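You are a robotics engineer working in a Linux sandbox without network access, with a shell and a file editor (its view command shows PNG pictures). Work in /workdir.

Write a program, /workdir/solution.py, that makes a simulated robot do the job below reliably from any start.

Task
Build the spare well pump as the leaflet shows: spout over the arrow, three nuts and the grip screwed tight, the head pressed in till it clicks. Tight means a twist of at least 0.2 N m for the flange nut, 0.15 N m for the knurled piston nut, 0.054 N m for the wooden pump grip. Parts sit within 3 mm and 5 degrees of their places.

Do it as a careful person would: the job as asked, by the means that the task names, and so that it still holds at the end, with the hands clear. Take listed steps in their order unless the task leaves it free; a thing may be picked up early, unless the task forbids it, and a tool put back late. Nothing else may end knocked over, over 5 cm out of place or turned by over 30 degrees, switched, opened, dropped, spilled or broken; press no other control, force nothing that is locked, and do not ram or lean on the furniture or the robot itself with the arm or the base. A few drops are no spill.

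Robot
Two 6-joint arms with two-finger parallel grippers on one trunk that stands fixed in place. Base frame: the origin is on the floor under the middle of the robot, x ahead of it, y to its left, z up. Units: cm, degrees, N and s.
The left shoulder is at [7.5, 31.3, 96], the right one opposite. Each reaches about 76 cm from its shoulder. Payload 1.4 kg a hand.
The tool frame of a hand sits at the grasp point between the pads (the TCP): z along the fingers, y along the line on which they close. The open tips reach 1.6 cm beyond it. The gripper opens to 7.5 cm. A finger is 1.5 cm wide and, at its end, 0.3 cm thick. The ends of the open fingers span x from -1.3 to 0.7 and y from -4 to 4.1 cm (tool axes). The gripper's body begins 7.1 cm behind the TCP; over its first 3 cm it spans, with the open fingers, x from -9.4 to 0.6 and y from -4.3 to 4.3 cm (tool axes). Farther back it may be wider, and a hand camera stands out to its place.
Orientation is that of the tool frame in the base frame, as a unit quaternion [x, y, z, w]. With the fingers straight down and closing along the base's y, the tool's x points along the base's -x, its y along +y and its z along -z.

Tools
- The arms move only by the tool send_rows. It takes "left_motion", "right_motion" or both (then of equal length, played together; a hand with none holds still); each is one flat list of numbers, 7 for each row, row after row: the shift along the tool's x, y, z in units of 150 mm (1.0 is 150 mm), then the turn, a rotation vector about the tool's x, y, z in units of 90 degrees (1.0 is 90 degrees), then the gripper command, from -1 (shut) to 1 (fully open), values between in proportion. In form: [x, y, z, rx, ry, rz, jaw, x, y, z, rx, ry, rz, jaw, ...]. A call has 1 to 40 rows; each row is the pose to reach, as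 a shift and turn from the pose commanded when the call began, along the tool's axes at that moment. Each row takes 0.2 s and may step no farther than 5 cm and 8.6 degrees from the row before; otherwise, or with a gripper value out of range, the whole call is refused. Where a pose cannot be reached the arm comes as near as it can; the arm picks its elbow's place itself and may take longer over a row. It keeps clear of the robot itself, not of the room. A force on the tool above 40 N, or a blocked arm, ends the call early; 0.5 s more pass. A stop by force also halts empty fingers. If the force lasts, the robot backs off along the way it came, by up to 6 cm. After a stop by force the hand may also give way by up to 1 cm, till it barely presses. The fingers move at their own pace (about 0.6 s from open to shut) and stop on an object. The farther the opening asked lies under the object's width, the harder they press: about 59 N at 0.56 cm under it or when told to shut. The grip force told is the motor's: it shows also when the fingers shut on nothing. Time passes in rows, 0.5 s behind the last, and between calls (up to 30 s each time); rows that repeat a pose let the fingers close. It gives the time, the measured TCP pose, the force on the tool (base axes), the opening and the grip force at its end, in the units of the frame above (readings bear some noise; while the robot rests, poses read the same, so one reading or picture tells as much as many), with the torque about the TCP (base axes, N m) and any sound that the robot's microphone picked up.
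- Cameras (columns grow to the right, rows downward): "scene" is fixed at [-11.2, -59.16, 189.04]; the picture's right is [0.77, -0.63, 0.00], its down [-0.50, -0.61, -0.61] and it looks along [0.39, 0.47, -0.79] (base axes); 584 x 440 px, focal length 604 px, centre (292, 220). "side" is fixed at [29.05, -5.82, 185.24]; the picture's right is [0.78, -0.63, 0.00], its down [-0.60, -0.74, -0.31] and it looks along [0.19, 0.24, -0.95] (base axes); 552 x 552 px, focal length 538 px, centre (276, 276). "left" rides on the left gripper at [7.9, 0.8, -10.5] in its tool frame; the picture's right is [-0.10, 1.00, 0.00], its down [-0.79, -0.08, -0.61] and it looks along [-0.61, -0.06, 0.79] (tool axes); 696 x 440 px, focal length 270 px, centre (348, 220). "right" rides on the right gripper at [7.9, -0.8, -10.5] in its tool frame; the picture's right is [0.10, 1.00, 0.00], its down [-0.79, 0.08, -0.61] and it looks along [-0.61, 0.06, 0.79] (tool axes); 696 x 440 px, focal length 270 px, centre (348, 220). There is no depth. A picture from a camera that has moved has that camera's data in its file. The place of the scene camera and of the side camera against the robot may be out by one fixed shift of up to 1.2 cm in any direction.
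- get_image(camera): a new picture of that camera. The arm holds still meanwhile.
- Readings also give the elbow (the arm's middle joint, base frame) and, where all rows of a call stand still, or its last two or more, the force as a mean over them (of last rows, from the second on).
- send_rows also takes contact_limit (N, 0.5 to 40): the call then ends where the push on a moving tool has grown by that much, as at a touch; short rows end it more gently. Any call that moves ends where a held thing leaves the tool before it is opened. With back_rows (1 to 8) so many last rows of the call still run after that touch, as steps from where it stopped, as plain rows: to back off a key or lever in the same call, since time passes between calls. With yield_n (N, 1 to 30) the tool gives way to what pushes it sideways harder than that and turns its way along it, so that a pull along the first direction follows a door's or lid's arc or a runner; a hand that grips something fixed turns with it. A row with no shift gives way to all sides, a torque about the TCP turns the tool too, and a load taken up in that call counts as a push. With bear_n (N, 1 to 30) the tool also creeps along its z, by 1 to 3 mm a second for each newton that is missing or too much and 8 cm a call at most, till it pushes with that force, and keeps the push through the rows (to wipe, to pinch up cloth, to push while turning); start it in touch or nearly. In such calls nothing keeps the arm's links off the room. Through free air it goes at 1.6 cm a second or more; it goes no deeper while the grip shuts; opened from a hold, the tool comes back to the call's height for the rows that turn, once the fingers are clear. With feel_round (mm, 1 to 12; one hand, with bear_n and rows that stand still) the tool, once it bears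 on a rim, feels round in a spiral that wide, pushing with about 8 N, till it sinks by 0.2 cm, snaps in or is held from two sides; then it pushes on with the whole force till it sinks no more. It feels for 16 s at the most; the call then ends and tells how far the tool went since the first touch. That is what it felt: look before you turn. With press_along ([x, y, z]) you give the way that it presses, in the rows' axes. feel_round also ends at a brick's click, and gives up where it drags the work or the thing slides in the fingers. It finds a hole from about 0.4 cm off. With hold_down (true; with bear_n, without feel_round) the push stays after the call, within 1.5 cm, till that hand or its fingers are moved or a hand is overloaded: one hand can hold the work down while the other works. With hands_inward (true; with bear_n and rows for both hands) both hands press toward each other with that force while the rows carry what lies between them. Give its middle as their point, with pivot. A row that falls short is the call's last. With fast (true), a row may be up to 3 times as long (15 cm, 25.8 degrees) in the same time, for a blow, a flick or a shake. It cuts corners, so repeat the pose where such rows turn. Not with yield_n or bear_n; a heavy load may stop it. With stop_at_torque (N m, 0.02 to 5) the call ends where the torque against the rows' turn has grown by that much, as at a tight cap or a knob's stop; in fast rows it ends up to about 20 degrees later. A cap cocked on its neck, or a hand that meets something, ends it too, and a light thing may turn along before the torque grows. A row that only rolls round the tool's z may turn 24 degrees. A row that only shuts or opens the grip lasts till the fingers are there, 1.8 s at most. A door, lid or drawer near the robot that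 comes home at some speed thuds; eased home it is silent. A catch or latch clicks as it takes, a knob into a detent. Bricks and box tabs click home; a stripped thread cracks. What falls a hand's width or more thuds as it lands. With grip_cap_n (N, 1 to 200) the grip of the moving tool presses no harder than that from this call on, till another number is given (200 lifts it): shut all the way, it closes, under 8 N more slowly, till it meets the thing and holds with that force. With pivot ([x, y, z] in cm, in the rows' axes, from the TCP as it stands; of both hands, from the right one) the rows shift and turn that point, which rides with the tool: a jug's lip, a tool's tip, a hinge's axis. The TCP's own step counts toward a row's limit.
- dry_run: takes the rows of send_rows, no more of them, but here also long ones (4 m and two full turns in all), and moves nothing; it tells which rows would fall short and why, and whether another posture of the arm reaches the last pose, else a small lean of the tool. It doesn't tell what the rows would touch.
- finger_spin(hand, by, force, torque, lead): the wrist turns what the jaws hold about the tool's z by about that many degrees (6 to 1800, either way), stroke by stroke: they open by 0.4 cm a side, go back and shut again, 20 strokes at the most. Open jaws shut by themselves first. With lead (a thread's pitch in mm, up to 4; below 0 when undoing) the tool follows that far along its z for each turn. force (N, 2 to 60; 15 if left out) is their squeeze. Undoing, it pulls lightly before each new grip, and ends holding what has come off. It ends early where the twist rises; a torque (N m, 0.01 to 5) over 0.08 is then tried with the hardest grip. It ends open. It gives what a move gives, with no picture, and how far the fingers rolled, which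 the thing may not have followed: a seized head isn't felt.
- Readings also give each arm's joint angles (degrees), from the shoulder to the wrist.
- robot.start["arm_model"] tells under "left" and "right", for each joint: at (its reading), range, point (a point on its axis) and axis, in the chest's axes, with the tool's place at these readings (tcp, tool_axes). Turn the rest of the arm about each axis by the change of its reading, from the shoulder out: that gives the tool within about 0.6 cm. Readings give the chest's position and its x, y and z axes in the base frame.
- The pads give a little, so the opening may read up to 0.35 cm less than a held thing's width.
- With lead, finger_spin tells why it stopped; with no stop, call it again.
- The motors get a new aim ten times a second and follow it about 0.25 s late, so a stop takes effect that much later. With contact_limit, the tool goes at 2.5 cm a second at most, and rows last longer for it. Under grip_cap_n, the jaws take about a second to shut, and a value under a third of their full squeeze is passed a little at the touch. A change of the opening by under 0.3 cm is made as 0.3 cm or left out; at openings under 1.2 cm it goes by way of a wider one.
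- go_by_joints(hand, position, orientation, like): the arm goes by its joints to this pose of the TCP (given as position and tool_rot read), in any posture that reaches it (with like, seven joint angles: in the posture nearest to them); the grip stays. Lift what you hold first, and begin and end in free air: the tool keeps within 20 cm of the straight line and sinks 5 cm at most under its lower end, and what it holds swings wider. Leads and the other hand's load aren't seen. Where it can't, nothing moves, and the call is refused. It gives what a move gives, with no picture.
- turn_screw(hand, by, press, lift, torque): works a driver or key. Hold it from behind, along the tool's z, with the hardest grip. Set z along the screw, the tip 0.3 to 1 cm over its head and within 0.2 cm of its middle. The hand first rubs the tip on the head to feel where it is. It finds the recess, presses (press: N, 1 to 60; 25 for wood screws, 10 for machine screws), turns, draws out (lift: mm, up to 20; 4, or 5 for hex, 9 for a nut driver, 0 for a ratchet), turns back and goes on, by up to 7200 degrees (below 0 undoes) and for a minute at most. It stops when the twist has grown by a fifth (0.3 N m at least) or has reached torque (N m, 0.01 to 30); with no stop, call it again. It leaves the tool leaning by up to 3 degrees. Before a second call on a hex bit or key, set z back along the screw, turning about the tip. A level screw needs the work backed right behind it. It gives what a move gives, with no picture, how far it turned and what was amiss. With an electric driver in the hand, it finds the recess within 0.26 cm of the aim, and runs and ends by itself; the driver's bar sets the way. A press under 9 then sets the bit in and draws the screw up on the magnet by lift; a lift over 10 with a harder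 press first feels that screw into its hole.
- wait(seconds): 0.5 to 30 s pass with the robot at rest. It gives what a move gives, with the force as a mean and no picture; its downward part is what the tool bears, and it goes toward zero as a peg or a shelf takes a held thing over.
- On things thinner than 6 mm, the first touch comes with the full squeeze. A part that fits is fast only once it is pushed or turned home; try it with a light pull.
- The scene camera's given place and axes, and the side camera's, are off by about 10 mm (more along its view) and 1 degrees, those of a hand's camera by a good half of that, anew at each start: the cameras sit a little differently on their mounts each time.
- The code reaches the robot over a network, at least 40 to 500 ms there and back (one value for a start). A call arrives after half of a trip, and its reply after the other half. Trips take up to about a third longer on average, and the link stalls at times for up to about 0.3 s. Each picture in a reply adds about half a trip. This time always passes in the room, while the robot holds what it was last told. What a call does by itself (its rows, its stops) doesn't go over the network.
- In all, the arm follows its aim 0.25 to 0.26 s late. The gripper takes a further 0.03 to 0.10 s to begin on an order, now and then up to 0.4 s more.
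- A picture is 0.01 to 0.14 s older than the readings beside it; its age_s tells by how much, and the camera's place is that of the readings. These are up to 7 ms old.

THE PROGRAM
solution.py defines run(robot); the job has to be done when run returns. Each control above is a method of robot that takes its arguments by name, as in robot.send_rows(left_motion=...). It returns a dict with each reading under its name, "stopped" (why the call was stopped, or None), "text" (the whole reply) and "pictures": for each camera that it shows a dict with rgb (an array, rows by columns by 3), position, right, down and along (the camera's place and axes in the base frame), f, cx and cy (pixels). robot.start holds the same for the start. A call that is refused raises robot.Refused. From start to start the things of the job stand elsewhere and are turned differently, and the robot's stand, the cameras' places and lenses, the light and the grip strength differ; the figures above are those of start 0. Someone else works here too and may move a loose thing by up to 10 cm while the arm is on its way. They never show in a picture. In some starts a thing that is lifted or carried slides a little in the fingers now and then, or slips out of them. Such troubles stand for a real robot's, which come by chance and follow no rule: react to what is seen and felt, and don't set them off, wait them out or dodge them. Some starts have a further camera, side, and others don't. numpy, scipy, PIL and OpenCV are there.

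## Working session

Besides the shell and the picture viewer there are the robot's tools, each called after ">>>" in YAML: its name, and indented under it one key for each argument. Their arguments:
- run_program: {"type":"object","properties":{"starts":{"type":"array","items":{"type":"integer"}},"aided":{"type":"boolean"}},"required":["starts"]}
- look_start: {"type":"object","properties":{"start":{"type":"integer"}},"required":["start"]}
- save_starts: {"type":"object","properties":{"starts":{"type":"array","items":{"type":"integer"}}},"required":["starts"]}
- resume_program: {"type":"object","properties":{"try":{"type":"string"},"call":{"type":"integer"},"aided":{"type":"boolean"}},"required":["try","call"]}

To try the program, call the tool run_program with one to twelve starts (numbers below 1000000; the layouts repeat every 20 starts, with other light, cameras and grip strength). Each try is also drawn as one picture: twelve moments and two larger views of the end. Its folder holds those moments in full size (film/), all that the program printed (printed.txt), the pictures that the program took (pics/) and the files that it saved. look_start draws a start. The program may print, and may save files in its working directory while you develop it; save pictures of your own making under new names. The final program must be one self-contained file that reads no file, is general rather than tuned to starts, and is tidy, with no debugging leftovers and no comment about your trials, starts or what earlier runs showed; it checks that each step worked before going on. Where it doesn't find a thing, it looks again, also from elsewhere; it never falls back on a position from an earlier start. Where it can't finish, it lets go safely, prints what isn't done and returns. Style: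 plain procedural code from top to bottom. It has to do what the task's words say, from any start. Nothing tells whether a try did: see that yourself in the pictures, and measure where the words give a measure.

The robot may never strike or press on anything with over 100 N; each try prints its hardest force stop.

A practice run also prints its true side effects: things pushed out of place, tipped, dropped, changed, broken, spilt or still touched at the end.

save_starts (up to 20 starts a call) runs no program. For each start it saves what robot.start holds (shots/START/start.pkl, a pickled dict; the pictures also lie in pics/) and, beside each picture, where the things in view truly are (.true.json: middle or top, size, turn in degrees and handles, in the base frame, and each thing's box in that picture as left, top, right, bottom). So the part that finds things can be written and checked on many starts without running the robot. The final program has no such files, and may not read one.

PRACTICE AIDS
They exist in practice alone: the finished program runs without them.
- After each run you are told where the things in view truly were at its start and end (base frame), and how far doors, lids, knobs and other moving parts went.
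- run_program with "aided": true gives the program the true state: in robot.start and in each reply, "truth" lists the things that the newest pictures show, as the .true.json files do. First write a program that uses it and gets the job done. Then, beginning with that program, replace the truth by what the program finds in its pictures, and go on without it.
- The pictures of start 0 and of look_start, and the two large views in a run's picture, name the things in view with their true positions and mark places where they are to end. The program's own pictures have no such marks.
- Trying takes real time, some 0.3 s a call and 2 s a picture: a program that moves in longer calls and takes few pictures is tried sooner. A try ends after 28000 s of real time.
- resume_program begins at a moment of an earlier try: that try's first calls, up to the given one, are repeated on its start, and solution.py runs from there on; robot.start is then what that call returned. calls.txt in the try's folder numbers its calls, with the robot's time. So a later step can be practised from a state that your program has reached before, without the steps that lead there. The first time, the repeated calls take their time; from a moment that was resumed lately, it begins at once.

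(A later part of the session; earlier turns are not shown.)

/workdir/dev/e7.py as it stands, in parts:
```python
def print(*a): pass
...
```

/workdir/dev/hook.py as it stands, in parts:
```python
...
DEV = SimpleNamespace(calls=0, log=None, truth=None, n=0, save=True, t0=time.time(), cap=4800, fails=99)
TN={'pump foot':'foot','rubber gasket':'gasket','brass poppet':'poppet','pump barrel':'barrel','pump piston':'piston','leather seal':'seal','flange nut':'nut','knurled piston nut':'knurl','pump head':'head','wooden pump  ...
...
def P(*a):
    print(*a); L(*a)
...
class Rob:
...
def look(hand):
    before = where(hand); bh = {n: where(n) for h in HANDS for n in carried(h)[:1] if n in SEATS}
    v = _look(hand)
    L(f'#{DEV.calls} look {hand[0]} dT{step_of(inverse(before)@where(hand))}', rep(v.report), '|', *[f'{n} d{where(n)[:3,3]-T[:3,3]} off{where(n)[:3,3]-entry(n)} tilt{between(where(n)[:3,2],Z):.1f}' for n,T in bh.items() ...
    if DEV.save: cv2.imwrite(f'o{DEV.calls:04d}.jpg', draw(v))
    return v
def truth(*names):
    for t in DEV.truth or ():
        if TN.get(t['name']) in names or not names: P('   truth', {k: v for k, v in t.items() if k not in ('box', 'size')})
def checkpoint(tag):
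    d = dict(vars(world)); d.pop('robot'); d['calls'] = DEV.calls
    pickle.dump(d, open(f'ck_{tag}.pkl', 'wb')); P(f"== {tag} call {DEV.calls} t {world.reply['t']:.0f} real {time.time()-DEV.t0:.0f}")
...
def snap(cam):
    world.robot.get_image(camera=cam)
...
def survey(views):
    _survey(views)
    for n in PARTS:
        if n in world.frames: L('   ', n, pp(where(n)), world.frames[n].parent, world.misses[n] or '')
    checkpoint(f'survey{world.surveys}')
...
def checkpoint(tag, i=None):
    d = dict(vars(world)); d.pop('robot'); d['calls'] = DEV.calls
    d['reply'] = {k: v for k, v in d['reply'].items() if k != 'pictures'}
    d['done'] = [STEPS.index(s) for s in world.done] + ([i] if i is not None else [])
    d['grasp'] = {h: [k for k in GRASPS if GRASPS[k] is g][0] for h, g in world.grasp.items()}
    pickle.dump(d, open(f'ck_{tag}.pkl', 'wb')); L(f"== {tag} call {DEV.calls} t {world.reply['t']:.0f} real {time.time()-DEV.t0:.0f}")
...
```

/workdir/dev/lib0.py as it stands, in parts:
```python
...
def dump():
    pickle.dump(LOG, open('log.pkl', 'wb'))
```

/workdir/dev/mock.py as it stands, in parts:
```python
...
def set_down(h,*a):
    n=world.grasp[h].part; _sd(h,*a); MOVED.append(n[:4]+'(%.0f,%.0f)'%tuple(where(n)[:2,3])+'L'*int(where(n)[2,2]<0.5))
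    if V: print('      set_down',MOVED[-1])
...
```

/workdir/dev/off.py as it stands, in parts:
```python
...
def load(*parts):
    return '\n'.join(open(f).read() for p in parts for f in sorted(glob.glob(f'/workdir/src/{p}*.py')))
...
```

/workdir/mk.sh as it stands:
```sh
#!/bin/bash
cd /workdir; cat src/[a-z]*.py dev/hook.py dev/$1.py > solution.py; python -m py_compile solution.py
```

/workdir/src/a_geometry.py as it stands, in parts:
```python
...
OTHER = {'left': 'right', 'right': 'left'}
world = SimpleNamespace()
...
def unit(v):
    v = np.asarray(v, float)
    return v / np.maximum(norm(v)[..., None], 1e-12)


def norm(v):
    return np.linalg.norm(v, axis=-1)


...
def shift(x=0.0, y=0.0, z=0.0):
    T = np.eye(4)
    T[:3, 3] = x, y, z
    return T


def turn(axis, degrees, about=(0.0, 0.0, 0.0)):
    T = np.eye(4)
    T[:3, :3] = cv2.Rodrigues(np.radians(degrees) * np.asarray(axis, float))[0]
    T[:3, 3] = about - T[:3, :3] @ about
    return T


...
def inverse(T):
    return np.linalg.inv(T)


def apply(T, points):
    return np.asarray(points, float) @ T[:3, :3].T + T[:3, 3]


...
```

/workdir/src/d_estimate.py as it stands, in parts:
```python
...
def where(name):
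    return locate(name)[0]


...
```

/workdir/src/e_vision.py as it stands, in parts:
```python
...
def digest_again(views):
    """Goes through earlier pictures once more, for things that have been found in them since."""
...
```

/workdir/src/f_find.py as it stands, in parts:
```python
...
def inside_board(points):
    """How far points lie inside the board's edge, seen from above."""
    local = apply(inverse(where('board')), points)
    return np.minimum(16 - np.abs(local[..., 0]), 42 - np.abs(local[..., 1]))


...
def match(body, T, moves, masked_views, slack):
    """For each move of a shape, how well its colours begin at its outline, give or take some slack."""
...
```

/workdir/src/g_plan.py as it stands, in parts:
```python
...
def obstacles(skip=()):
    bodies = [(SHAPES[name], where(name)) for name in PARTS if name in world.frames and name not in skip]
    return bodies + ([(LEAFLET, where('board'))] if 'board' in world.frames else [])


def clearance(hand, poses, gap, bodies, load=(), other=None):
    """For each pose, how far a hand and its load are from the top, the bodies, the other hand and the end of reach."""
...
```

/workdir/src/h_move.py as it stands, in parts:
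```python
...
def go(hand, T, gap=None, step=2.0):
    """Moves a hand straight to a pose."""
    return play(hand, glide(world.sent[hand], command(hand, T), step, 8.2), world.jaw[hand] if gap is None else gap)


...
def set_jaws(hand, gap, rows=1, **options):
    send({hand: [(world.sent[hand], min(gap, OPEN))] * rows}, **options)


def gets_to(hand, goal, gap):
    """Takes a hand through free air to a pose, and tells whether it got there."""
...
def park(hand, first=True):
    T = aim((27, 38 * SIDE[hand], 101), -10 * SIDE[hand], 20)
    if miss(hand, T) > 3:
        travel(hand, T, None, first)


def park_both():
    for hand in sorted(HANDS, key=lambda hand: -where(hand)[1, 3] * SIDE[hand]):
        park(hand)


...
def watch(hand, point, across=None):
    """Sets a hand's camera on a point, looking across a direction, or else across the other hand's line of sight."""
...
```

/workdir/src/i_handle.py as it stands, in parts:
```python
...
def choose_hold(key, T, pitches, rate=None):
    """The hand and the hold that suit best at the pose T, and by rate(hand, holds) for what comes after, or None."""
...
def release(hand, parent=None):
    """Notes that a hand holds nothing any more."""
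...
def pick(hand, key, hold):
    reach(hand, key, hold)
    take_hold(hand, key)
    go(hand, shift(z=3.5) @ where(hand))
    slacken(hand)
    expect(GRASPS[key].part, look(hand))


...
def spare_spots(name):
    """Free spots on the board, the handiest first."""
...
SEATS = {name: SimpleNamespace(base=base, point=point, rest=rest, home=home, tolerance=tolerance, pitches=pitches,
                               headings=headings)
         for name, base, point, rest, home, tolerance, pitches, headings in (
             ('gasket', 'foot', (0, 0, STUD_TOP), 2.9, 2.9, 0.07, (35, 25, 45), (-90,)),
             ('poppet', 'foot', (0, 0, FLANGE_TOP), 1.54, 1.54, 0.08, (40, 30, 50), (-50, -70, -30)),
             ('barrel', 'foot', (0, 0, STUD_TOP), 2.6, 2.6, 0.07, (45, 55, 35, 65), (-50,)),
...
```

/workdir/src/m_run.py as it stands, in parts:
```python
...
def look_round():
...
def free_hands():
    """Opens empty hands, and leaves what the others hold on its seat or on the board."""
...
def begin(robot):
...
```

```bash
cd /workdir; cat src/e_vision.py
```

```text
# ---------------------------------------------------------------- fitting shapes to pictures

NUDGE = (0.2, 0.2, 0.2, 1.5, 1.5, 1.5)


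def new_view(hand, picture):
    rgb = cv2.GaussianBlur(np.asarray(picture['rgb'], np.float32) / 255, (0, 0), 0.6)
    return SimpleNamespace(hand=hand, rgb=rgb, tone=np.sqrt(rgb), f=picture['f'], T=where(hand + ' lens'),
                           centre=np.array([picture['cx'], picture['cy']]) - 0.5, colours=None,
                           read=dict(world.read), gap=dict(world.gap), hands=both_hands({}), tool=where(hand))


def project(view, points):
    seen = (np.asarray(points, float) - view.T[:3, 3]) @ view.T[:3, :3]
    return seen[..., :2] / np.maximum(seen[..., 2:], 0.5) * view.f + view.centre, seen[..., 2]


def in_picture(view, points):
    pixels, depth = project(view, points)
    return (depth > 2) & (pixels > 3).all(-1) & (pixels < 2 * view.centre - 3).all(-1)


def sample(image, pixels):
    columns = np.rint(pixels[..., 0]).astype(int).clip(0, image.shape[1] - 1)
    return np.rint(pixels[..., 1]).astype(int).clip(0, image.shape[0] - 1), columns


def trace(view, body, T, index):
    """Edge points of a shape in the picture, with their outward normals."""
    points = apply(T, body.at[index])
    pixels, depth = project(view, points)
    along = project(view, points + body.along[index] @ T[:3, :3].T)[0] - pixels
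    normals = unit(np.c_[-along[:, 1], along[:, 0]])
    outward = project(view, points + 0.01 * (body.face1 + body.face2)[index] @ T[:3, :3].T)[0] - pixels
    normals *= np.where((normals * outward).sum(1) < 0, -1, 1)[:, None]
    slope = np.c_[normals, -(normals * (pixels - view.centre)).sum(1) / view.f] @ view.T[:3, :3].T
    slope *= (view.f / depth)[:, None]
    return SimpleNamespace(points=points, pixels=pixels, depth=depth, normals=normals, length=norm(along),
                           rows=np.c_[slope, np.cross(points, slope)], colour=body.colour[index])


def facing_edges(view, body, T):
    """The edge points that face the camera, and which of them lie on a solid's outline."""
    toward = apply(inverse(T), view.T[:3, 3]) - body.at
    first, second = (toward * body.face1).sum(1) > 0, (toward * body.face2).sum(1) > 0
    index = np.nonzero((first != second) | (first & body.sharp))[0]
    index = index[in_picture(view, apply(T, body.at[index]))]
    return index, (first != second)[index]


def visible_edges(view, targets, bodies):
    """For each (shape, pose) target, its edge points that nothing hides or crowds, and which of them stand out."""
    found = [facing_edges(view, body, T) for body, T in targets]
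    edges = [trace(view, body, T, index) for (body, T), (index, _) in zip(targets, found)]
    points = np.vstack([e.points for e in edges])
    aside = np.vstack([unit(e.rows[:, :3]) * (1.5 * e.depth / view.f)[:, None] for e in edges])
    eye = view.T[:3, 3]
    blocked = hidden(eye, points, bodies)
    for side in (1, -1):
        free = np.nonzero(~blocked)[0]
        blocked[free] = hidden(eye, points[free] + side * aside[free] + 0.8 * unit(eye - points[free]), bodies)
    beyond = eye + 4 * (points + 1.4 * aside - eye)
    merged = hidden(eye, beyond, bodies, np.concatenate([e.colour for e in edges]))
    cuts = np.cumsum([len(index) for index, _ in found])[:-1]
    return [(index[~b], (outline & ~m)[~b])
            for (index, outline), b, m in zip(found, np.split(blocked, cuts), np.split(merged, cuts))]


def find_edges(view, edge, outline, spread):
    """How far outward the likeliest edge lies from each point, in pixels, and how clear it is."""
    reach = int(2.2 * spread + 5)
    steps = np.arange(-reach, reach + 1.0)
    line = edge.pixels[:, None] + steps[:, None] * edge.normals[:, None]
    aside = 1.2 * edge.normals[:, None, ::-1] * (-1, 1)
    tones = sum(cv2.remap(view.tone, (line + k * aside).astype(np.float32), None, cv2.INTER_LINEAR,
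                          borderMode=cv2.BORDER_REPLICATE) for k in (-1, 0, 1)) / 3
    rise = norm(tones[:, 2:] - tones[:, :-2])
    before, here, after = rise[:, 1:-3], rise[:, 2:-2], rise[:, 3:-1]
    clear = (here / 0.08).clip(0, 1) ** 2 * ((here >= after) & (here > before))
    if view.colours is not None:
        rows, columns = sample(view.tone, line)
        own = view.colours[rows, columns, edge.colour[:, None]]
        beyond = np.where(edge.colour[:, None] == WOOD, view.colours[rows, columns, TABLE], 1 - own)
        fits = np.maximum(own[:, :-6], own[:, 1:-5]) * np.maximum(beyond[:, 6:], beyond[:, 5:-1])
        fits[edge.colour == GREY] = 0.7
        floor = 0.3 if spread < 2.5 else 0.03
        clear = clear * np.where((outline & (edge.colour != STEEL))[:, None], floor + (1 - floor) * fits, floor)
    best = (np.sqrt(here * clear) * np.exp(-0.5 * (steps[3:-3] / (1.5 * spread)) ** 2)).argmax(1)
    i = np.arange(len(best))
    a, b, c = before[i, best], here[i, best], after[i, best]
    return steps[3:-3][best] + (0.5 * (a - c) / np.minimum(a - 2 * b + c, -1e-6)).clip(-0.5, 0.5), clear[i, best]


def scene_bodies(known, change=np.zeros(UNKNOWNS)):
    bodies = [(SHAPES[name], locate(name, change, known)[0]) for name in world.frames if name in SHAPES]
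    return bodies + both_hands(known, change)


def both_hands(known, change=np.zeros(UNKNOWNS)):
    return [body for hand in HANDS for body in hand_bodies(locate(hand, change, known)[0], world.gap[hand])]


def fit(view, names):
    """Fits the named things and the camera's own fingers to a picture, without changing the filter yet."""
    targets = [(name, SHAPES[name], np.eye(4)) for name in names]
    targets += [(view.hand, FINGERS[side], shift(y=side * world.gap[view.hand] / 2)) for side in (1, -1)]
    change, spreads, traces = np.zeros(UNKNOWNS), {}, {}
    for attempt in range(30):
        known = {}
        view.T, lens_rows = locate(view.hand + ' lens', change, known)
        placed = [(body, locate(name, change, known)[0] @ offset) for name, body, offset in targets]
        if attempt % 3 == 0:
            visible = visible_edges(view, placed, scene_bodies(known, change))
        information, pull = np.zeros((UNKNOWNS, UNKNOWNS)), np.zeros(UNKNOWNS)
        for i, ((name, _, _), (body, T), (index, outline)) in enumerate(zip(targets, placed, visible)):
            if name in HANDS:
                index = index[outline & (body.at[index, 2] > -4.6)]
                outline = np.ones(len(index), bool)
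            if len(index) < 8:
                continue
            edge, J = trace(view, body, T, index), known[name][1] - lens_rows
            if i not in spreads:
                spreads[i] = min(40, 1.5 * np.sqrt(np.mean((edge.rows @ J @ world.doubt @ J.T * edge.rows).sum(1))) + 1.5)
            misses, clear = find_edges(view, edge, outline, spreads[i])
            share = np.minimum(edge.length / 6, 1)
            weights = clear * share * min(1, 40 / share.sum()) / (1 + (misses / (0.8 * spreads[i])) ** 2) ** 2
            weights /= 0.3 ** 2 + (0.015 * view.f / edge.depth) ** 2 + (0.15 * (spreads[i] - 1)) ** 2
            sums = np.c_[edge.rows, outline].T @ (np.c_[edge.rows, outline, misses] * weights[:, None])
            # An outline may show a little too wide or too narrow, which must not be taken for nearness.
            sums -= np.outer(sums[:, 6], sums[6]) / (sums[6, 6] + (0.3 + 0.02 * view.f / edge.depth.mean()) ** -2)
            information += J.T @ sums[:6, :6] @ J
            pull += J.T @ sums[:6, 7]
            traces[name] = edge, outline, misses, clear
        change = np.linalg.solve(np.eye(UNKNOWNS) + world.doubt @ information, world.doubt @ (pull + information @ change))
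        if attempt >= 4 and attempt % 3 == 1 and max(spreads.values(), default=1) <= 1:
            break
        spreads = {i: max(1, 0.72 * spread) for i, spread in spreads.items()}
    return change, information, {name: judge(view, *traces[name]) for name in traces}


def judge(view, edge, outline, misses, clear):
    """How many pixels of a thing's edges should show, the share of them that is met, and of the right colour.

    The edges of the shiny rod often fade against what is behind it; where nothing else shows, the verdict is vague.
    """
    met = (np.abs(misses) < 1 + 0.04 * view.f / edge.depth) & (clear > 0.1)
    own = np.ones(len(met))
    if view.colours is not None:
        own = view.colours[sample(view.tone, edge.pixels - 2 * edge.normals) + (edge.colour,)]
    faint = ~met & (~outline & (own > 0.3) | (edge.colour == GREY))
    lengths, painted = edge.length * (1 - 0.85 * faint), outline & (edge.colour != STEEL) & (edge.colour != GREY)
    tint = np.average(own[painted], weights=edge.length[painted]) if painted.any() else 1.0
    return SimpleNamespace(size=lengths.sum(), met=np.average(met, weights=lengths), tint=tint,
                           vague=lengths[edge.colour == GREY].sum() > max(lengths.sum() - 25, 0))


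def poor(verdict):
    return verdict.size > 20 and verdict.met + min(verdict.tint, 0.45) < 0.95


def agreement(report):
    """The share of the things' edges that is met."""
    verdicts = [verdict for name, verdict in report.items() if name not in HANDS and not verdict.vague]
    return (20 + sum(v.met * min(v.size, 300) for v in verdicts)) / (20 + sum(min(v.size, 300) for v in verdicts))


def find_in_fingers(view, grasp, verdict):
    """Tries other ways in which a held part may have slid or swung between the pads, and keeps a clearly better one."""
    frame, doubt, down = world.frames[grasp.part], world.doubt.copy(), -where(view.hand)[2, :3] * (1, 0, 1)
    start, best = frame.T, (1.15 * verdict.size * (verdict.met - 0.3), frame.T, doubt)
    slacken(view.hand, 2)
    for slide, swing in product((0, 0.5, 1.1, -0.4), (0, -14, 14, -28, 28)):
        frame.T = shift(*slide * down) @ turn(Y, swing, grasp.pads) @ start
        change, _, report = fit(view, [grasp.part])
        verdict = report.get(grasp.part)
        if verdict and verdict.met > 0.8 and verdict.size * (verdict.met - 0.3) > best[0]:
            best = verdict.size * (verdict.met - 0.3), frame.T @ pose(change[SLOTS[grasp.part]]), world.doubt
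    frame.T, world.doubt = best[1:]


def rod_lines(view, change):
    """Straight lines beside the fitted rod, as offsets at two points on it, and how well two edges flank each."""
    known = {}
    T, eye = locate('piston', change, known)[0], view.T[:3, 3]
    points = apply(T, np.outer(np.arange(4.5, ROD_TOP - 0.3, 0.1), Z))
    across = unit(np.cross(T[:3, 2], points[0] - eye))
    bodies = [(body, P) for body, P in scene_bodies(known, change) if body is not SHAPES['piston']]
    for side in (-0.7, 0, 0.7):
        points = points[in_picture(view, points + side * across)]
        points = points[~hidden(eye, points + side * across, bodies)]
    if len(points) < 20 or norm(points - eye).mean() > 32:
        return None
    pixel = 0.39 / round(0.39 * view.f / project(view, points)[1].mean())
    steps, half = np.arange(-int(1.7 / pixel), int(1.7 / pixel) + 1), round(0.39 / pixel)
    pixels = project(view, points[:, None] + pixel * steps[:, None] * across)[0].astype(np.float32)
    tones = cv2.blur(cv2.remap(view.tone, pixels, None, cv2.INTER_LINEAR, borderMode=cv2.BORDER_REPLICATE), (1, 5))
    rise = norm(tones[:, 2:] - tones[:, :-2])
    rise = (rise - 0.5 * np.minimum(np.roll(rise, 2, 1), np.roll(rise, -2, 1))).clip(0.005, 0.16)
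    rise = np.maximum(rise, np.roll(rise, 1, 1))
    pairs = np.sqrt(rise * np.roll(rise, 1 - 2 * half, 1))
    most, share = int(1.2 / pixel), norm(points - points[0]) / norm(points[-1] - points[0])
    lines = np.array([(a, b) for a, b in product(range(-most, most + 1), repeat=2)
                      if abs(a - b) * pixel < 0.02 + 0.09 * norm(points[-1] - points[0])])
    columns = np.rint(lines[:, :1] + share * (lines[:, 1:] - lines[:, :1])).astype(int) + steps[-1] - half
    return points[[0, -1]], across, lines * pixel, pairs[np.arange(len(points)), columns].mean(1)


def find_rod(view, change):
    """Moves the piston to where both edges of its rod show, if the fit has caught a gleam or one edge alone."""
    found = 'piston' in world.frames and world.frames['piston'].parent not in HANDS and rod_lines(view, change)
    if not found:
        return False
    ends, across, lines, scores = found
    scores *= 1 - 0.35 * np.abs(lines).mean(1)
    best = scores.argmax()
    if scores[best] < 1.08 * scores[np.abs(lines).max(1) < 0.16].max() + 0.003:
        return False
    rows = np.array([across @ point_rows('piston', end, view.hand + ' lens') for end in ends])
    loosen('piston', (0.3, 0.3, 0, 1.5, 1.5, 0))
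    learn(rows, lines[best] + rows @ change, (0.05, 0.05))
    return True


def nudged(view, names, suspects):
    """Those of the suspects that fit the picture well once they are allowed to have moved a little."""
    doubt = world.doubt.copy()
    for name in suspects:
        loosen(name, NUDGE)
    report = fit(view, names)[2] if suspects else {}
    world.doubt = doubt
    return [name for name in suspects if name in report and report[name].met > 0.8 and not poor(report[name])]


def digest(view):
    """Corrects the filter by a picture, leaving out what isn't where it should be; tells how each thing fits."""
    names = [name for name in world.frames if name in SHAPES and name not in world.covered]
    change, information, report = fit(view, names)
    grasp = world.grasp.get(view.hand)
    if grasp and grasp.part in report and report[grasp.part].met < 0.8 and not report[grasp.part].vague:
        find_in_fingers(view, grasp, report[grasp.part])
        change, information, report = fit(view, names)
    if find_rod(view, change):
        change, information, report = fit(view, names)
    if agreement(report) < 0.8:
        doubt = world.doubt.copy()
        play = np.arange(6, 12) + SLOTS[view.hand].start
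        world.doubt[play, play] += (3 * PLAY) ** 2
        things_may_slide(4)
        wider = fit(view, names)
        if agreement(wider[2]) > agreement(report) + 0.08:
            change, information, report = wider
        else:
            world.doubt = doubt
    misfits = {name: report[name] for name in names if name in report and poor(report[name])}
    if misfits:
        for name in nudged(view, names, [name for name in misfits if name in PARTS]):
            loosen(name, NUDGE)
            del misfits[name]
        change, information, report = fit(view, [name for name in names if name not in misfits])
    commit(change, information)
    view.T, view.hands = where(view.hand + ' lens'), both_hands({})
    return {**report, **misfits}


def digest_again(views):
    """Goes through earlier pictures once more, for things that have been found in them since."""
    now, reports = (dict(world.read), world.gap), []
    for view in views:
        for hand in HANDS:
            note_pose(hand, view.read[hand])
        world.gap = view.gap
        reports.append(digest(view))
    for hand in HANDS:
        note_pose(hand, now[0][hand])
    world.gap = now[1]
    return reports
```

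```bash
cd /workdir
cat > dev/x9.py <<'E'
def tip(name, tilt, i):
    taker = choose_hold(name, where(name), SEATS[name].pitches[:1] + (25,))
    if not taker: P('no hold', name); return
    hand, hold = taker
    pick(hand, name, hold)
    grasp = world.grasp[hand]; H = inverse(world.frames[name].T)
    spots = [s for s in spare_spots(name) if inside_board(s) > 7 and all(norm(s - d) > 9 for d in DEV.drops)]
    for height in (3.5, 5, 7, 10, 13):
        for spot in spots[:25]:
            poses = np.array([shift(*spot) @ shift(z=height) @ turn(Z, a) @ turn(unit(np.cross(Z, apply(turn(Z, b), X))), tilt) @ shift(*-grasp.point) @ H
                              for a in range(0, 360, 20) for b in range(0, 360, 30)])
            free = clearance(hand, poses, grasp.opening, obstacles([name]), other=where(OTHER[hand]))
            free = np.where(np.abs(poses[:, 2, 1]) < 0.8, free, -1)
            for k in np.argsort(-free)[:2]:
                if free[k] > 0.8 and gets_to(hand, poses[k], None):
                    release(hand); set_jaws(hand, grasp.opening, 3, grip_cap_n=200); DEV.drops.append(spot)
                    del world.frames[name]; P('dropped', name, tilt, height, spot.round(1), DEV.calls)
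                    go(hand, shift(z=5) @ where(hand)); return
    P('no drop', name); set_down(hand)
def run(robot):
    robot = Rob(robot); begin(robot); DEV.drops = []
    survey(look_round()); world.site = where('foot')[:3, 3]
    k = int(abs(robot.start['left_position'][0]) * 100 + abs(robot.start['right_position'][1]) * 37) % 4
    angles = {'nut1': (55, 90, 150, 120), 'nut2': (150, 50, 90, 160), 'poppet': (70, 120, 100, 130), 'knurl': (160, 90, 150, 60),
              'seal': (150, 130, 90, 150), 'head': (130, 150, 150, 90), 'grip': (60, 40, 70, 30), 'gasket': (10, 20, 5, 10)}
    P('k', k)
    for i, name in enumerate(angles):
        try: tip(name, angles[name][k], i)
        except Trouble as e:
            P('trouble', name, e); free_hands()
    checkpoint('dropped')
    views = look_round(); digest_again(views); checkpoint('looked')
    snap('scene'); T = DEV.truth; pickle.dump(T, open('truth.pkl', 'wb')); truth()
    for t in T:
        if TN[t['name']] not in world.frames and (TN[t['name']] != 'nut' or 1) and TN[t['name']] != 'board':
            p = np.array(t['centre']) - world.errors['left'][18:] * 0
            hand = 'left' if p[1] > 0 else 'right'
            try:
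                park(OTHER[hand]); watch(hand, p); v = look(hand); P('close', TN[t['name']], DEV.calls, p)
                watch(hand, p, unit((p - v.T[:3, 3]) * (1, 1, 0))); look(hand); P('close', TN[t['name']], DEV.calls, p)
            except Trouble as e: P('trouble', e)
    park_both(); print('real', time.time() - DEV.t0)
E
./mk.sh x9; python - <<'E'
import pickle
for s in range(20):
    st=pickle.load(open(f'/workdir/shots/{s}/start.pkl','rb'))
    print(s,int(abs(st['left_position'][0])*100+abs(st['right_position'][1])*37)%4,end='; ')
print([ (j['range']) for j in st['arm_model']['left']['joints']] if 'joints' in st['arm_model']['left'] else st['arm_model']['left'])
E
```

```text
0 0; 1 3; 2 3; 3 3; 4 1; 5 3; 6 0; 7 2; 8 1; 9 3; 10 3; 11 2; 12 1; 13 3; 14 2; 15 3; 16 2; 17 3; 18 3; 19 3; {'at': [20.31, 19.57, 0.0, 86.57, 74.04, 89.78, 20.13], 'range': [[-148.0, 173.0], [-88.0, 118.0], [0.0, 0.0], [2.0, 175.0], [-88.0, 88.0], [2.0, 178.0], [-118.0, 118.0]], 'point': [[6.0, 30.0, -4.09], [7.87, 29.3, 0.0], [7.87, 29.3, 0.0], [16.17, 26.23, 24.87], [39.8, 17.48, 23.83], [43.49, 16.12, 16.41], [39.77, 17.49, 12.9]], 'axis': [[0.0, 0.0, -1.0], [0.3471, 0.9378, 0.0], [0.0, 0.0, 0.0], [0.3471, 0.9378, 0.0], [0.3471, 0.9378, 0.0], [0.9378, -0.3471, -0.0033], [0.0045, 0.0025, 1.0]], 'slides': [False, False, False, False, False, False, False], 'tcp': [35.31, 17.47, -0.19], 'tool_axes': [[-1.0, 0.0032, 0.0045], [0.0032, 1.0, -0.0025], [-0.0045, -0.0025, -1.0]]}
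```

>>> run_program:
  starts: [6,12,11,18]
  aided: true

```text
start 6: the program ran to its end; ended at 341 s after 185 calls; force stops 0; side effects: none; picture: runs/059_start6/film.png
truly, at the start (base frame, cm): pump foot middle [56.4, 14.6, 76.4], turned 83.0 degrees; rubber gasket middle [41.6, 37.0, 74.1], turned -91.0 degrees; brass poppet middle [43.6, 24.2, 74.8], turned 75.0 degrees; pump barrel middle [55.0, 36.7, 79.4], turned -91.0 degrees; pump piston middle [45.6, -10.3, 81.4], turned 76.0 degrees; leather seal middle [63.1, -24.5, 73.9], turned 138.0 degrees; flange nut middle [41.1, 15.6, 74.0], turned 17.0 degrees; flange nut middle [44.1, 3.5, 74.0], turned 138.0 degrees; knurled piston nut middle [38.2, -12.3, 74.5], turned -142.0 degrees; pump head middle [54.3, -26.3, 74.6], turned -91.0 degrees; wooden pump grip middle [41.3, -24.0, 75.1], turned -91.0 degrees; pump board middle [51.0, 7.8, 73.2], turned -91.0 degrees
truly, at the end (base frame, cm): pump foot middle [56.4, 14.6, 76.4], turned 83.0 degrees; rubber gasket middle [41.6, 37.1, 74.1], turned -92.0 degrees; brass poppet middle [44.5, 23.7, 74.7], turned -62.0 degrees; pump barrel middle [55.0, 36.7, 79.4], turned -91.0 degrees; pump piston middle [45.6, -10.3, 81.4], turned 76.0 degrees; leather seal middle [55.6, -15.3, 73.9], turned 150.0 degrees; flange nut middle [45.3, 8.4, 74.3], turned 109.0 degrees; flange nut middle [41.1, 5.1, 74.0], turned 149.0 degrees; knurled piston nut middle [38.2, -4.8, 74.5], turned -157.0 degrees; pump head middle [51.6, -28.5, 74.9], turned -174.0 degrees; wooden pump grip middle [56.7, -4.6, 74.2], turned 132.0 degrees
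k 0
dropped nut1 55 3.5 [42.5  9.8 73.2] 32
no drop nut2
dropped poppet 70 3.5 [42.7 22.3 73.2] 61
no drop knurl
no drop seal
dropped head 130 13 [ 51.7 -25.4  73.2] 107
dropped grip 60 3.5 [57.1 -5.5 73.2] 120
no drop gasket
   truth {'name': 'pump foot', 'centre': [56.4, 14.6, 76.4], 'yaw': 83.0, 'tilt': 0, 'foot_top_z': [73.2, 79.6]}
   truth {'name': 'rubber gasket', 'centre': [41.6, 37.1, 74.1], 'yaw': -92.0, 'tilt': 0, 'foot_top_z': [74.0, 74.3]}
   truth {'name': 'brass poppet', 'centre': [44.5, 23.7, 74.7], 'yaw': -62.0, 'tilt': 68, 'foot_top_z': [72.0, 77.3]}
   truth {'name': 'pump barrel', 'centre': [55.0, 36.7, 79.4], 'yaw': -91.0, 'tilt': 0, 'foot_top_z': [73.2, 85.7]}
   truth {'name': 'pump piston', 'centre': [45.6, -10.3, 81.4], 'yaw': 76.0, 'tilt': 0, 'foot_top_z': [73.2, 89.7]}
   truth {'name': 'leather seal', 'centre': [55.6, -15.3, 73.9], 'yaw': 150.0, 'tilt': 0, 'foot_top_z': [73.2, 74.6]}
   truth {'name': 'flange nut', 'centre': [45.3, 8.4, 74.3], 'yaw': 109.0, 'tilt': 45, 'foot_top_z': [72.5, 76.1]}
   truth {'name': 'flange nut', 'centre': [41.1, 5.1, 74.0], 'yaw': 149.0, 'tilt': 0, 'foot_top_z': [73.2, 74.8]}
   truth {'name': 'knurled piston nut', 'centre': [38.2, -4.8, 74.5], 'yaw': -157.0, 'tilt': 0, 'foot_top_z': [73.2, 75.8]}
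   truth {'name': 'pump head', 'centre': [51.6, -28.5, 74.9], 'yaw': -174.0, 'tilt': 148, 'foot_top_z': [71.7, 78.1]}
   truth {'name': 'wooden pump grip', 'centre': [56.7, -4.6, 74.2], 'yaw': 132.0, 'tilt': 86, 'foot_top_z': [73.0, 75.5]}
close poppet 161 [44.5 23.7 74.7]
close poppet 163 [44.5 23.7 74.7]
close nut 165 [45.3  8.4 74.3]
close nut 167 [45.3  8.4 74.3]
close nut 169 [41.1  5.1 74. ]
close nut 171 [41.1  5.1 74. ]
close head 174 [ 51.6 -28.5  74.9]
close head 176 [ 51.6 -28.5  74.9]
close grip 179 [56.7 -4.6 74.2]
close grip 183 [56.7 -4.6 74.2]
real 479.69245743751526

start 12: the program ran to its end; ended at 312 s after 201 calls; force stops 0; side effects: none; picture: runs/059_start12/film.png
truly, at the start (base frame, cm): pump foot middle [55.3, -6.1, 76.4], turned -91.0 degrees; rubber gasket middle [37.0, 31.0, 74.1], turned -90.0 degrees; brass poppet middle [37.7, -9.1, 74.8], turned -106.0 degrees; pump barrel middle [50.4, 31.0, 79.4], turned -90.0 degrees; pump piston middle [58.1, -34.4, 81.4], turned -78.0 degrees; leather seal middle [30.5, -13.3, 73.7], turned -149.0 degrees; flange nut middle [42.6, 4.0, 74.0], turned 20.0 degrees; flange nut middle [43.3, 10.7, 74.0], turned 120.0 degrees; knurled piston nut middle [33.2, -29.7, 74.5], turned 74.0 degrees; pump head middle [51.0, -32.0, 74.6], turned -90.0 degrees; wooden pump grip middle [38.0, -30.0, 75.1], turned -90.0 degrees; pump board middle [47.0, 2.0, 73.2], turned -90.0 degrees
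truly, at the end (base frame, cm): pump foot middle [55.3, -6.1, 76.4], turned -91.0 degrees; rubber gasket middle [37.0, 30.9, 74.1], turned -90.0 degrees; brass poppet middle [39.2, -2.3, 74.6], turned 70.0 degrees; pump barrel middle [50.4, 31.0, 79.4], turned -90.0 degrees; pump piston middle [58.1, -34.4, 81.4], turned -78.0 degrees; leather seal middle [39.8, -6.3, 73.9], turned -42.0 degrees; flange nut middle [37.9, 3.9, 74.0], turned 18.0 degrees; flange nut middle [42.4, 15.2, 74.4], turned -101.0 degrees; knurled piston nut middle [40.0, -18.9, 74.4], turned -177.0 degrees; pump head middle [49.8, -28.3, 74.6], turned -60.0 degrees; wooden pump grip middle [46.3, 17.4, 74.2], turned 67.0 degrees
k 1
dropped nut1 90 3.5 [41.9 13.8 73.2] 32
dropped nut2 50 3.5 [39.3  3.8 73.2] 47
dropped poppet 120 10 [39.3 -6.2 73.2] 61
dropped knurl 90 3.5 [ 39.3 -18.6  73.2] 74
no drop seal
no drop head
dropped grip 40 3.5 [52.  13.8 73.2] 131
no drop gasket
   truth {'name': 'pump foot', 'centre': [55.3, -6.1, 76.4], 'yaw': -91.0, 'tilt': 0, 'foot_top_z': [73.2, 79.6]}
   truth {'name': 'rubber gasket', 'centre': [37.0, 30.9, 74.1], 'yaw': -90.0, 'tilt': 0, 'foot_top_z': [74.0, 74.3]}
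   truth {'name': 'brass poppet', 'centre': [39.2, -2.3, 74.6], 'yaw': 70.0, 'tilt': 68, 'foot_top_z': [72.0, 77.3]}
   truth {'name': 'pump barrel', 'centre': [50.4, 31.0, 79.4], 'yaw': -90.0, 'tilt': 0, 'foot_top_z': [73.2, 85.7]}
   truth {'name': 'pump piston', 'centre': [58.1, -34.4, 81.4], 'yaw': -78.0, 'tilt': 0, 'foot_top_z': [73.2, 89.7]}
   truth {'name': 'leather seal', 'centre': [39.8, -6.3, 73.9], 'yaw': -42.0, 'tilt': 0, 'foot_top_z': [73.2, 74.6]}
   truth {'name': 'flange nut', 'centre': [37.9, 3.9, 74.0], 'yaw': 18.0, 'tilt': 0, 'foot_top_z': [73.2, 74.8]}
   truth {'name': 'flange nut', 'centre': [42.4, 15.2, 74.4], 'yaw': -101.0, 'tilt': 90, 'foot_top_z': [72.7, 76.2]}
   truth {'name': 'knurled piston nut', 'centre': [40.0, -18.9, 74.4], 'yaw': -177.0, 'tilt': 90, 'foot_top_z': [72.7, 76.0]}
   truth {'name': 'pump head', 'centre': [49.8, -28.3, 74.6], 'yaw': -60.0, 'tilt': 0, 'foot_top_z': [73.2, 76.0]}
   truth {'name': 'wooden pump grip', 'centre': [46.3, 17.4, 74.2], 'yaw': 67.0, 'tilt': 86, 'foot_top_z': [73.0, 75.5]}
close poppet 176 [39.2 -2.3 74.6]
close poppet 178 [39.2 -2.3 74.6]
close nut 182 [37.9  3.9 74. ]
close nut 184 [37.9  3.9 74. ]
close nut 186 [42.4 15.2 74.4]
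close nut 188 [42.4 15.2 74.4]
close knurl 192 [ 40.  -18.9  74.4]
close knurl 194 [ 40.  -18.9  74.4]
close grip 198 [46.3 17.4 74.2]
close grip 200 [46.3 17.4 74.2]
real 434.19983887672424

start 11: the program ran to its end; ended at 302 s after 182 calls; force stops 0; side effects: none; picture: runs/059_start11/film.png
truly, at the start (base frame, cm): pump foot middle [57.3, 12.2, 76.4], turned -90.0 degrees; rubber gasket middle [40.9, 41.4, 74.1], turned -90.0 degrees; brass poppet middle [53.5, 25.8, 74.8], turned 109.0 degrees; pump barrel middle [54.3, 41.3, 79.4], turned -90.0 degrees; pump piston middle [35.8, -27.9, 81.4], turned 174.0 degrees; leather seal middle [36.0, -18.0, 73.9], turned 158.0 degrees; flange nut middle [41.1, 10.3, 74.0], turned 161.0 degrees; flange nut middle [45.5, 18.8, 74.0], turned 162.0 degrees; knurled piston nut middle [37.3, -2.0, 74.5], turned -155.0 degrees; pump head middle [54.4, -21.8, 74.6], turned -90.0 degrees; wooden pump grip middle [41.4, -19.7, 75.1], turned -90.0 degrees
truly, at the end (base frame, cm): pump foot middle [57.3, 12.2, 76.4], turned -90.0 degrees; rubber gasket middle [40.9, 41.5, 74.1], turned -91.0 degrees; brass poppet middle [46.8, 31.3, 74.7], turned -24.0 degrees; pump barrel middle [54.3, 41.3, 79.4], turned -90.0 degrees; pump piston middle [35.8, -27.9, 81.4], turned 174.0 degrees; leather seal middle [46.7, -6.3, 73.9], turned 72.0 degrees; flange nut middle [43.3, 2.7, 74.0], turned 167.0 degrees; flange nut middle [40.8, 21.8, 74.0], turned 175.0 degrees; knurled piston nut middle [37.9, -3.1, 74.5], turned -152.0 degrees; pump head middle [50.5, -23.0, 74.6], turned -61.0 degrees; wooden pump grip middle [62.4, -13.4, 74.2], turned -120.0 degrees
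k 2
no drop nut1
trouble nut2 the nut2 is not where it should be
dropped poppet 100 7 [46.  29.2 73.2] 56
no drop knurl
dropped seal 90 3.5 [42.8 -8.4 73.2] 86
no drop head
dropped grip 70 3.5 [ 53.  -11.   73.2] 117
no drop gasket
   truth {'name': 'pump foot', 'centre': [57.3, 12.2, 76.4], 'yaw': -90.0, 'tilt': 0, 'foot_top_z': [73.2, 79.6]}
   truth {'name': 'rubber gasket', 'centre': [40.9, 41.5, 74.1], 'yaw': -91.0, 'tilt': 0, 'foot_top_z': [74.0, 74.3]}
   truth {'name': 'brass poppet', 'centre': [46.8, 31.3, 74.7], 'yaw': -24.0, 'tilt': 68, 'foot_top_z': [72.4, 76.9]}
   truth {'name': 'pump barrel', 'centre': [54.3, 41.3, 79.4], 'yaw': -90.0, 'tilt': 0, 'foot_top_z': [73.2, 85.7]}
   truth {'name': 'pump piston', 'centre': [35.8, -27.9, 81.4], 'yaw': 174.0, 'tilt': 0, 'foot_top_z': [73.2, 89.7]}
   truth {'name': 'leather seal', 'centre': [46.7, -6.3, 73.9], 'yaw': 72.0, 'tilt': 0, 'foot_top_z': [73.2, 74.6]}
   truth {'name': 'flange nut', 'centre': [43.3, 2.7, 74.0], 'yaw': 167.0, 'tilt': 0, 'foot_top_z': [73.2, 74.8]}
   truth {'name': 'flange nut', 'centre': [40.8, 21.8, 74.0], 'yaw': 175.0, 'tilt': 0, 'foot_top_z': [73.2, 74.8]}
   truth {'name': 'knurled piston nut', 'centre': [37.9, -3.1, 74.5], 'yaw': -152.0, 'tilt': 0, 'foot_top_z': [73.2, 75.8]}
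   truth {'name': 'pump head', 'centre': [50.5, -23.0, 74.6], 'yaw': -61.0, 'tilt': 0, 'foot_top_z': [73.2, 76.0]}
   truth {'name': 'wooden pump grip', 'centre': [62.4, -13.4, 74.2], 'yaw': -120.0, 'tilt': 86, 'foot_top_z': [73.0, 75.5]}
close poppet 156 [46.8 31.3 74.7]
close poppet 158 [46.8 31.3 74.7]
close seal 162 [46.7 -6.3 73.9]
close seal 164 [46.7 -6.3 73.9]
close nut 168 [43.3  2.7 74. ]
close nut 170 [43.3  2.7 74. ]
close nut 172 [40.8 21.8 74. ]
close nut 174 [40.8 21.8 74. ]
close grip 179 [ 62.4 -13.4  74.2]
close grip 181 [ 62.4 -13.4  74.2]
real 431.3951680660248

start 18: the program ran to its end; ended at 304 s after 205 calls; force stops 0; side effects: none; picture: runs/059_start18/film.png
truly, at the start (base frame, cm): pump foot middle [58.6, -3.0, 76.4], turned -90.0 degrees; rubber gasket middle [42.0, 26.0, 74.1], turned -90.0 degrees; brass poppet middle [34.3, 16.6, 73.6], turned -66.0 degrees; pump barrel middle [55.4, 26.0, 79.4], turned -90.0 degrees; pump piston middle [54.6, -23.0, 81.4], turned -162.0 degrees; leather seal middle [42.0, -22.9, 73.9], turned 35.0 degrees; flange nut middle [47.2, -8.5, 74.0], turned 70.0 degrees; flange nut middle [45.8, 5.7, 74.0], turned 82.0 degrees; knurled piston nut middle [62.7, -32.6, 74.5], turned 20.0 degrees; pump head middle [56.0, -37.0, 74.6], turned -90.0 degrees; wooden pump grip middle [43.0, -35.0, 75.1], turned -90.0 degrees; pump board middle [52.0, -3.0, 73.2], turned -90.0 degrees
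truly, at the end (base frame, cm): pump foot middle [58.6, -3.0, 76.4], turned -90.0 degrees; rubber gasket middle [41.4, 25.9, 74.1], turned -90.0 degrees; brass poppet middle [39.4, -3.6, 74.8], turned -133.0 degrees; pump barrel middle [55.4, 26.0, 79.4], turned -90.0 degrees; pump piston middle [54.6, -23.0, 81.4], turned -162.0 degrees; leather seal middle [44.6, -21.2, 73.9], turned -88.0 degrees; flange nut middle [43.7, -11.1, 74.0], turned -47.0 degrees; flange nut middle [42.0, 6.5, 74.0], turned 93.0 degrees; knurled piston nut middle [49.9, -31.2, 74.4], turned -119.0 degrees; pump head middle [59.4, -35.9, 76.1], turned 139.0 degrees; wooden pump grip middle [51.6, 13.7, 75.3], turned -11.0 degrees
k 3
dropped nut1 120 10 [ 43.5 -11.7  73.2] 38
no drop nut2
no drop poppet
dropped knurl 60 3.5 [ 48.4 -31.6  73.2] 88
no drop seal
dropped head 90 3.5 [ 58.3 -36.8  73.2] 119
dropped grip 30 3.5 [49.1 13.3 73.2] 134
no drop gasket
   truth {'name': 'pump foot', 'centre': [58.6, -3.0, 76.4], 'yaw': -90.0, 'tilt': 0, 'foot_top_z': [73.2, 79.6]}
   truth {'name': 'rubber gasket', 'centre': [41.4, 25.9, 74.1], 'yaw': -90.0, 'tilt': 0, 'foot_top_z': [74.0, 74.3]}
   truth {'name': 'brass poppet', 'centre': [39.4, -3.6, 74.8], 'yaw': -133.0, 'tilt': 0, 'foot_top_z': [73.2, 76.5]}
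   truth {'name': 'pump barrel', 'centre': [55.4, 26.0, 79.4], 'yaw': -90.0, 'tilt': 0, 'foot_top_z': [73.2, 85.7]}
   truth {'name': 'pump piston', 'centre': [54.6, -23.0, 81.4], 'yaw': -162.0, 'tilt': 0, 'foot_top_z': [73.2, 89.7]}
   truth {'name': 'leather seal', 'centre': [44.6, -21.2, 73.9], 'yaw': -88.0, 'tilt': 0, 'foot_top_z': [73.2, 74.6]}
   truth {'name': 'flange nut', 'centre': [43.7, -11.1, 74.0], 'yaw': -47.0, 'tilt': 180, 'foot_top_z': [73.2, 74.8]}
   truth {'name': 'flange nut', 'centre': [42.0, 6.5, 74.0], 'yaw': 93.0, 'tilt': 0, 'foot_top_z': [73.2, 74.8]}
   truth {'name': 'knurled piston nut', 'centre': [49.9, -31.2, 74.4], 'yaw': -119.0, 'tilt': 90, 'foot_top_z': [72.7, 76.0]}
   truth {'name': 'pump head', 'centre': [59.4, -35.9, 76.1], 'yaw': 139.0, 'tilt': 90, 'foot_top_z': [72.0, 80.2]}
   truth {'name': 'wooden pump grip', 'centre': [51.6, 13.7, 75.3], 'yaw': -11.0, 'tilt': 28, 'foot_top_z': [71.5, 79.1]}
close nut 175 [ 43.7 -11.1  74. ]
close nut 177 [ 43.7 -11.1  74. ]
close nut 182 [42.   6.5 74. ]
close nut 185 [42.   6.5 74. ]
close knurl 189 [ 49.9 -31.2  74.4]
close knurl 191 [ 49.9 -31.2  74.4]
close head 194 [ 59.4 -35.9  76.1]
close head 197 [ 59.4 -35.9  76.1]
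close grip 201 [51.6 13.7 75.3]
close grip 203 [51.6 13.7 75.3]
real 444.18809700012207
```

```bash
cd /workdir; cat dev/t_shot.py | head -40; cat dev/off.py | head -40; cat > /tmp/close.py <<'E'
import re,cv2,numpy as np,glob
tiles=[]
for r in ('059_start6','059_start12','059_start11','059_start18'):
    for l in open(f'/workdir/runs/{r}/printed.txt'):
        m=re.match(r'close (\w+) (\d+)',l)
        if m:
            im=cv2.imread(f'/workdir/runs/{r}/o{int(m[2]):04d}.jpg')
            c=im[400:700,546:846].copy(); c=cv2.resize(c,(240,240)); cv2.putText(c,f'{r[9:]} {m[1]} {m[2]}',(3,15),0,0.5,(0,0,255),1); tiles.append(c)
while len(tiles)%8: tiles.append(tiles[0]*0)
cv2.imwrite('/workdir/v/a.png',np.vstack([np.hstack(tiles[i:i+8]) for i in range(0,len(tiles),8)]))
E
python /tmp/close.py
```

```text
exec(open('/workdir/dev/off.py').read())
def reshot(run,n):
    d=(glob.glob(f'/workdir/runs/{run}') or sorted(glob.glob(f'/workdir/runs/{run}*')))[-1]
    hand,st,pic=shot(f'{d}/s{int(n):04d}.pkl'); vars(world).update(st)
    world.grasp={h:(GRASPS[g] if isinstance(g,str) else g) for h,g in getattr(world,'grasp',{}).items()}
    SHAPES['gasket']=gasket_shape(next((world.gap[h]/6.16 for h,g in world.grasp.items() if g.part=='gasket'),1))
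    v=new_view(hand,pic); paint(v); return v
def nextshot(run,n):
    hand,st,pic=shot(f'/workdir/runs/{run}/s{int(n):04d}.pkl')
    for h in HANDS: note_pose(h,st['read'][h])
    world.gap=st['gap']; v=new_view(hand,pic); paint(v); return v
def shots(run,a,b): return [n for n in sorted(int(f[-8:-4]) for f in glob.glob(f'/workdir/runs/{run}/s0*.pkl')) if a<=n<=b]
if __name__=='__main__':
  ims=[]
  for n in sys.argv[2:]:
    v=reshot(sys.argv[1],n); t0=time.time(); r=digest(v); print(n,f'{time.time()-t0:.1f}s',rep(r))
    for h,g in world.grasp.items(): print('   ',h,g.part,'tilt',round(between(where(g.part)[:3,2],Z),1),apply(world.frames[g.part].T,g.point)-g.pads)
    ims.append(draw(v)[100:700,400:1000])
  cv2.imwrite('/workdir/v/a.png',np.hstack(ims))
import pickle,glob,sys,os,time
def load(*parts):
    return '\n'.join(open(f).read() for p in parts for f in sorted(glob.glob(f'/workdir/src/{p}*.py')))
exec(compile(load('[a-z]'),'sol','exec'))
np.set_printoptions(precision=2, suppress=True, linewidth=180)
TN={'pump foot':'foot','rubber gasket':'gasket','brass poppet':'poppet','pump barrel':'barrel','pump piston':'piston','leather seal':'seal','flange nut':'nut','knurled piston nut':'knurl','pump head':'head','wooden pump grip':'grip','pump board':'board'}
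MID={'foot':(-0.7,0,3.2),'gasket':(0,0,.15),'poppet':(0,0,1.62),'barrel':(2.65,0,6.22),'piston':(0,0,8.25),'seal':(0,0,.7),'nut':(0,0,.8),'knurl':(0,0,1.3),'head':(0,0,1.38),'grip':(0,0,1.94),'board':(0,0,0)}
def truth_poses(L):
    out={}
    for t in L:
        n=TN[t['name']]; T=shift(*t['centre'])@turn(Z,t['yaw']-90)@shift(*-np.array(MID[n]))
        if n=='nut':
            n='nut1' if 'nut1' not in out or norm(out['nut1'][0][:3,3]-T[:3,3])<0.5 else 'nut2'
        out[n]=(T,t.get('tilt',0))
    if 'head' in out and 'gasket' in out and 'board' not in out:
        G=out['gasket'][0]; B=G@shift(-10,29,-0.8); out['board']=(B,0)
    if 'board' in out and out['board'][0][0,0]<0: out['board']=(out['board'][0]@turn(Z,180),0)
    return out
def draw(view,names=None,k=2,gamma=1):
    im=cv2.resize((view.rgb[:,:,::-1]**gamma*255).astype(np.uint8),None,fx=k,fy=k,interpolation=cv2.INTER_CUBIC)
    bodies=scene_bodies({})
    for (body,T),(idx,o) in zip(bodies,visible_edges(view,bodies,bodies)):
        if body is CARRIAGE or not len(idx): continue
        for u in trace(view,body,T,idx).pixels: cv2.circle(im,tuple(((u+0.5)*k-0.5).round().astype(int)),0 if k<3 else 1,(0,255,0),-1)
    return im[::-1,::-1].copy()
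def rep(r): return ' '.join(f'{n}:{v.size:.0f}/{v.met:.2f}/{v.tint:.2f}' for n,v in r.items())
def shot(f):
    hand,state,pic=pickle.load(open(f,'rb')); pic['rgb']=cv2.imdecode(pic['rgb'],1); return hand,pickle.loads(state),pic
def ck(path):
    d=pickle.load(open('/workdir/runs/'+path,'rb')); d.pop('calls'); vars(world).update(d)
def hp(T):
    return f'({T[0,3]:.2f} {T[1,3]:.2f} {T[2,3]:.2f} h{heading_of(T):.1f} p{between(T[:3,2],-Z):.1f} r{np.degrees(np.arcsin(T[2,1])):.1f})'
def pp(T): return f'({T[0,3]:.2f} {T[1,3]:.2f} {T[2,3]:.2f} tilt{between(T[:3,2],Z):.1f}@{bearing(T[:3,2]):.0f} yaw{bearing(T[:3,0]):.1f})'
```

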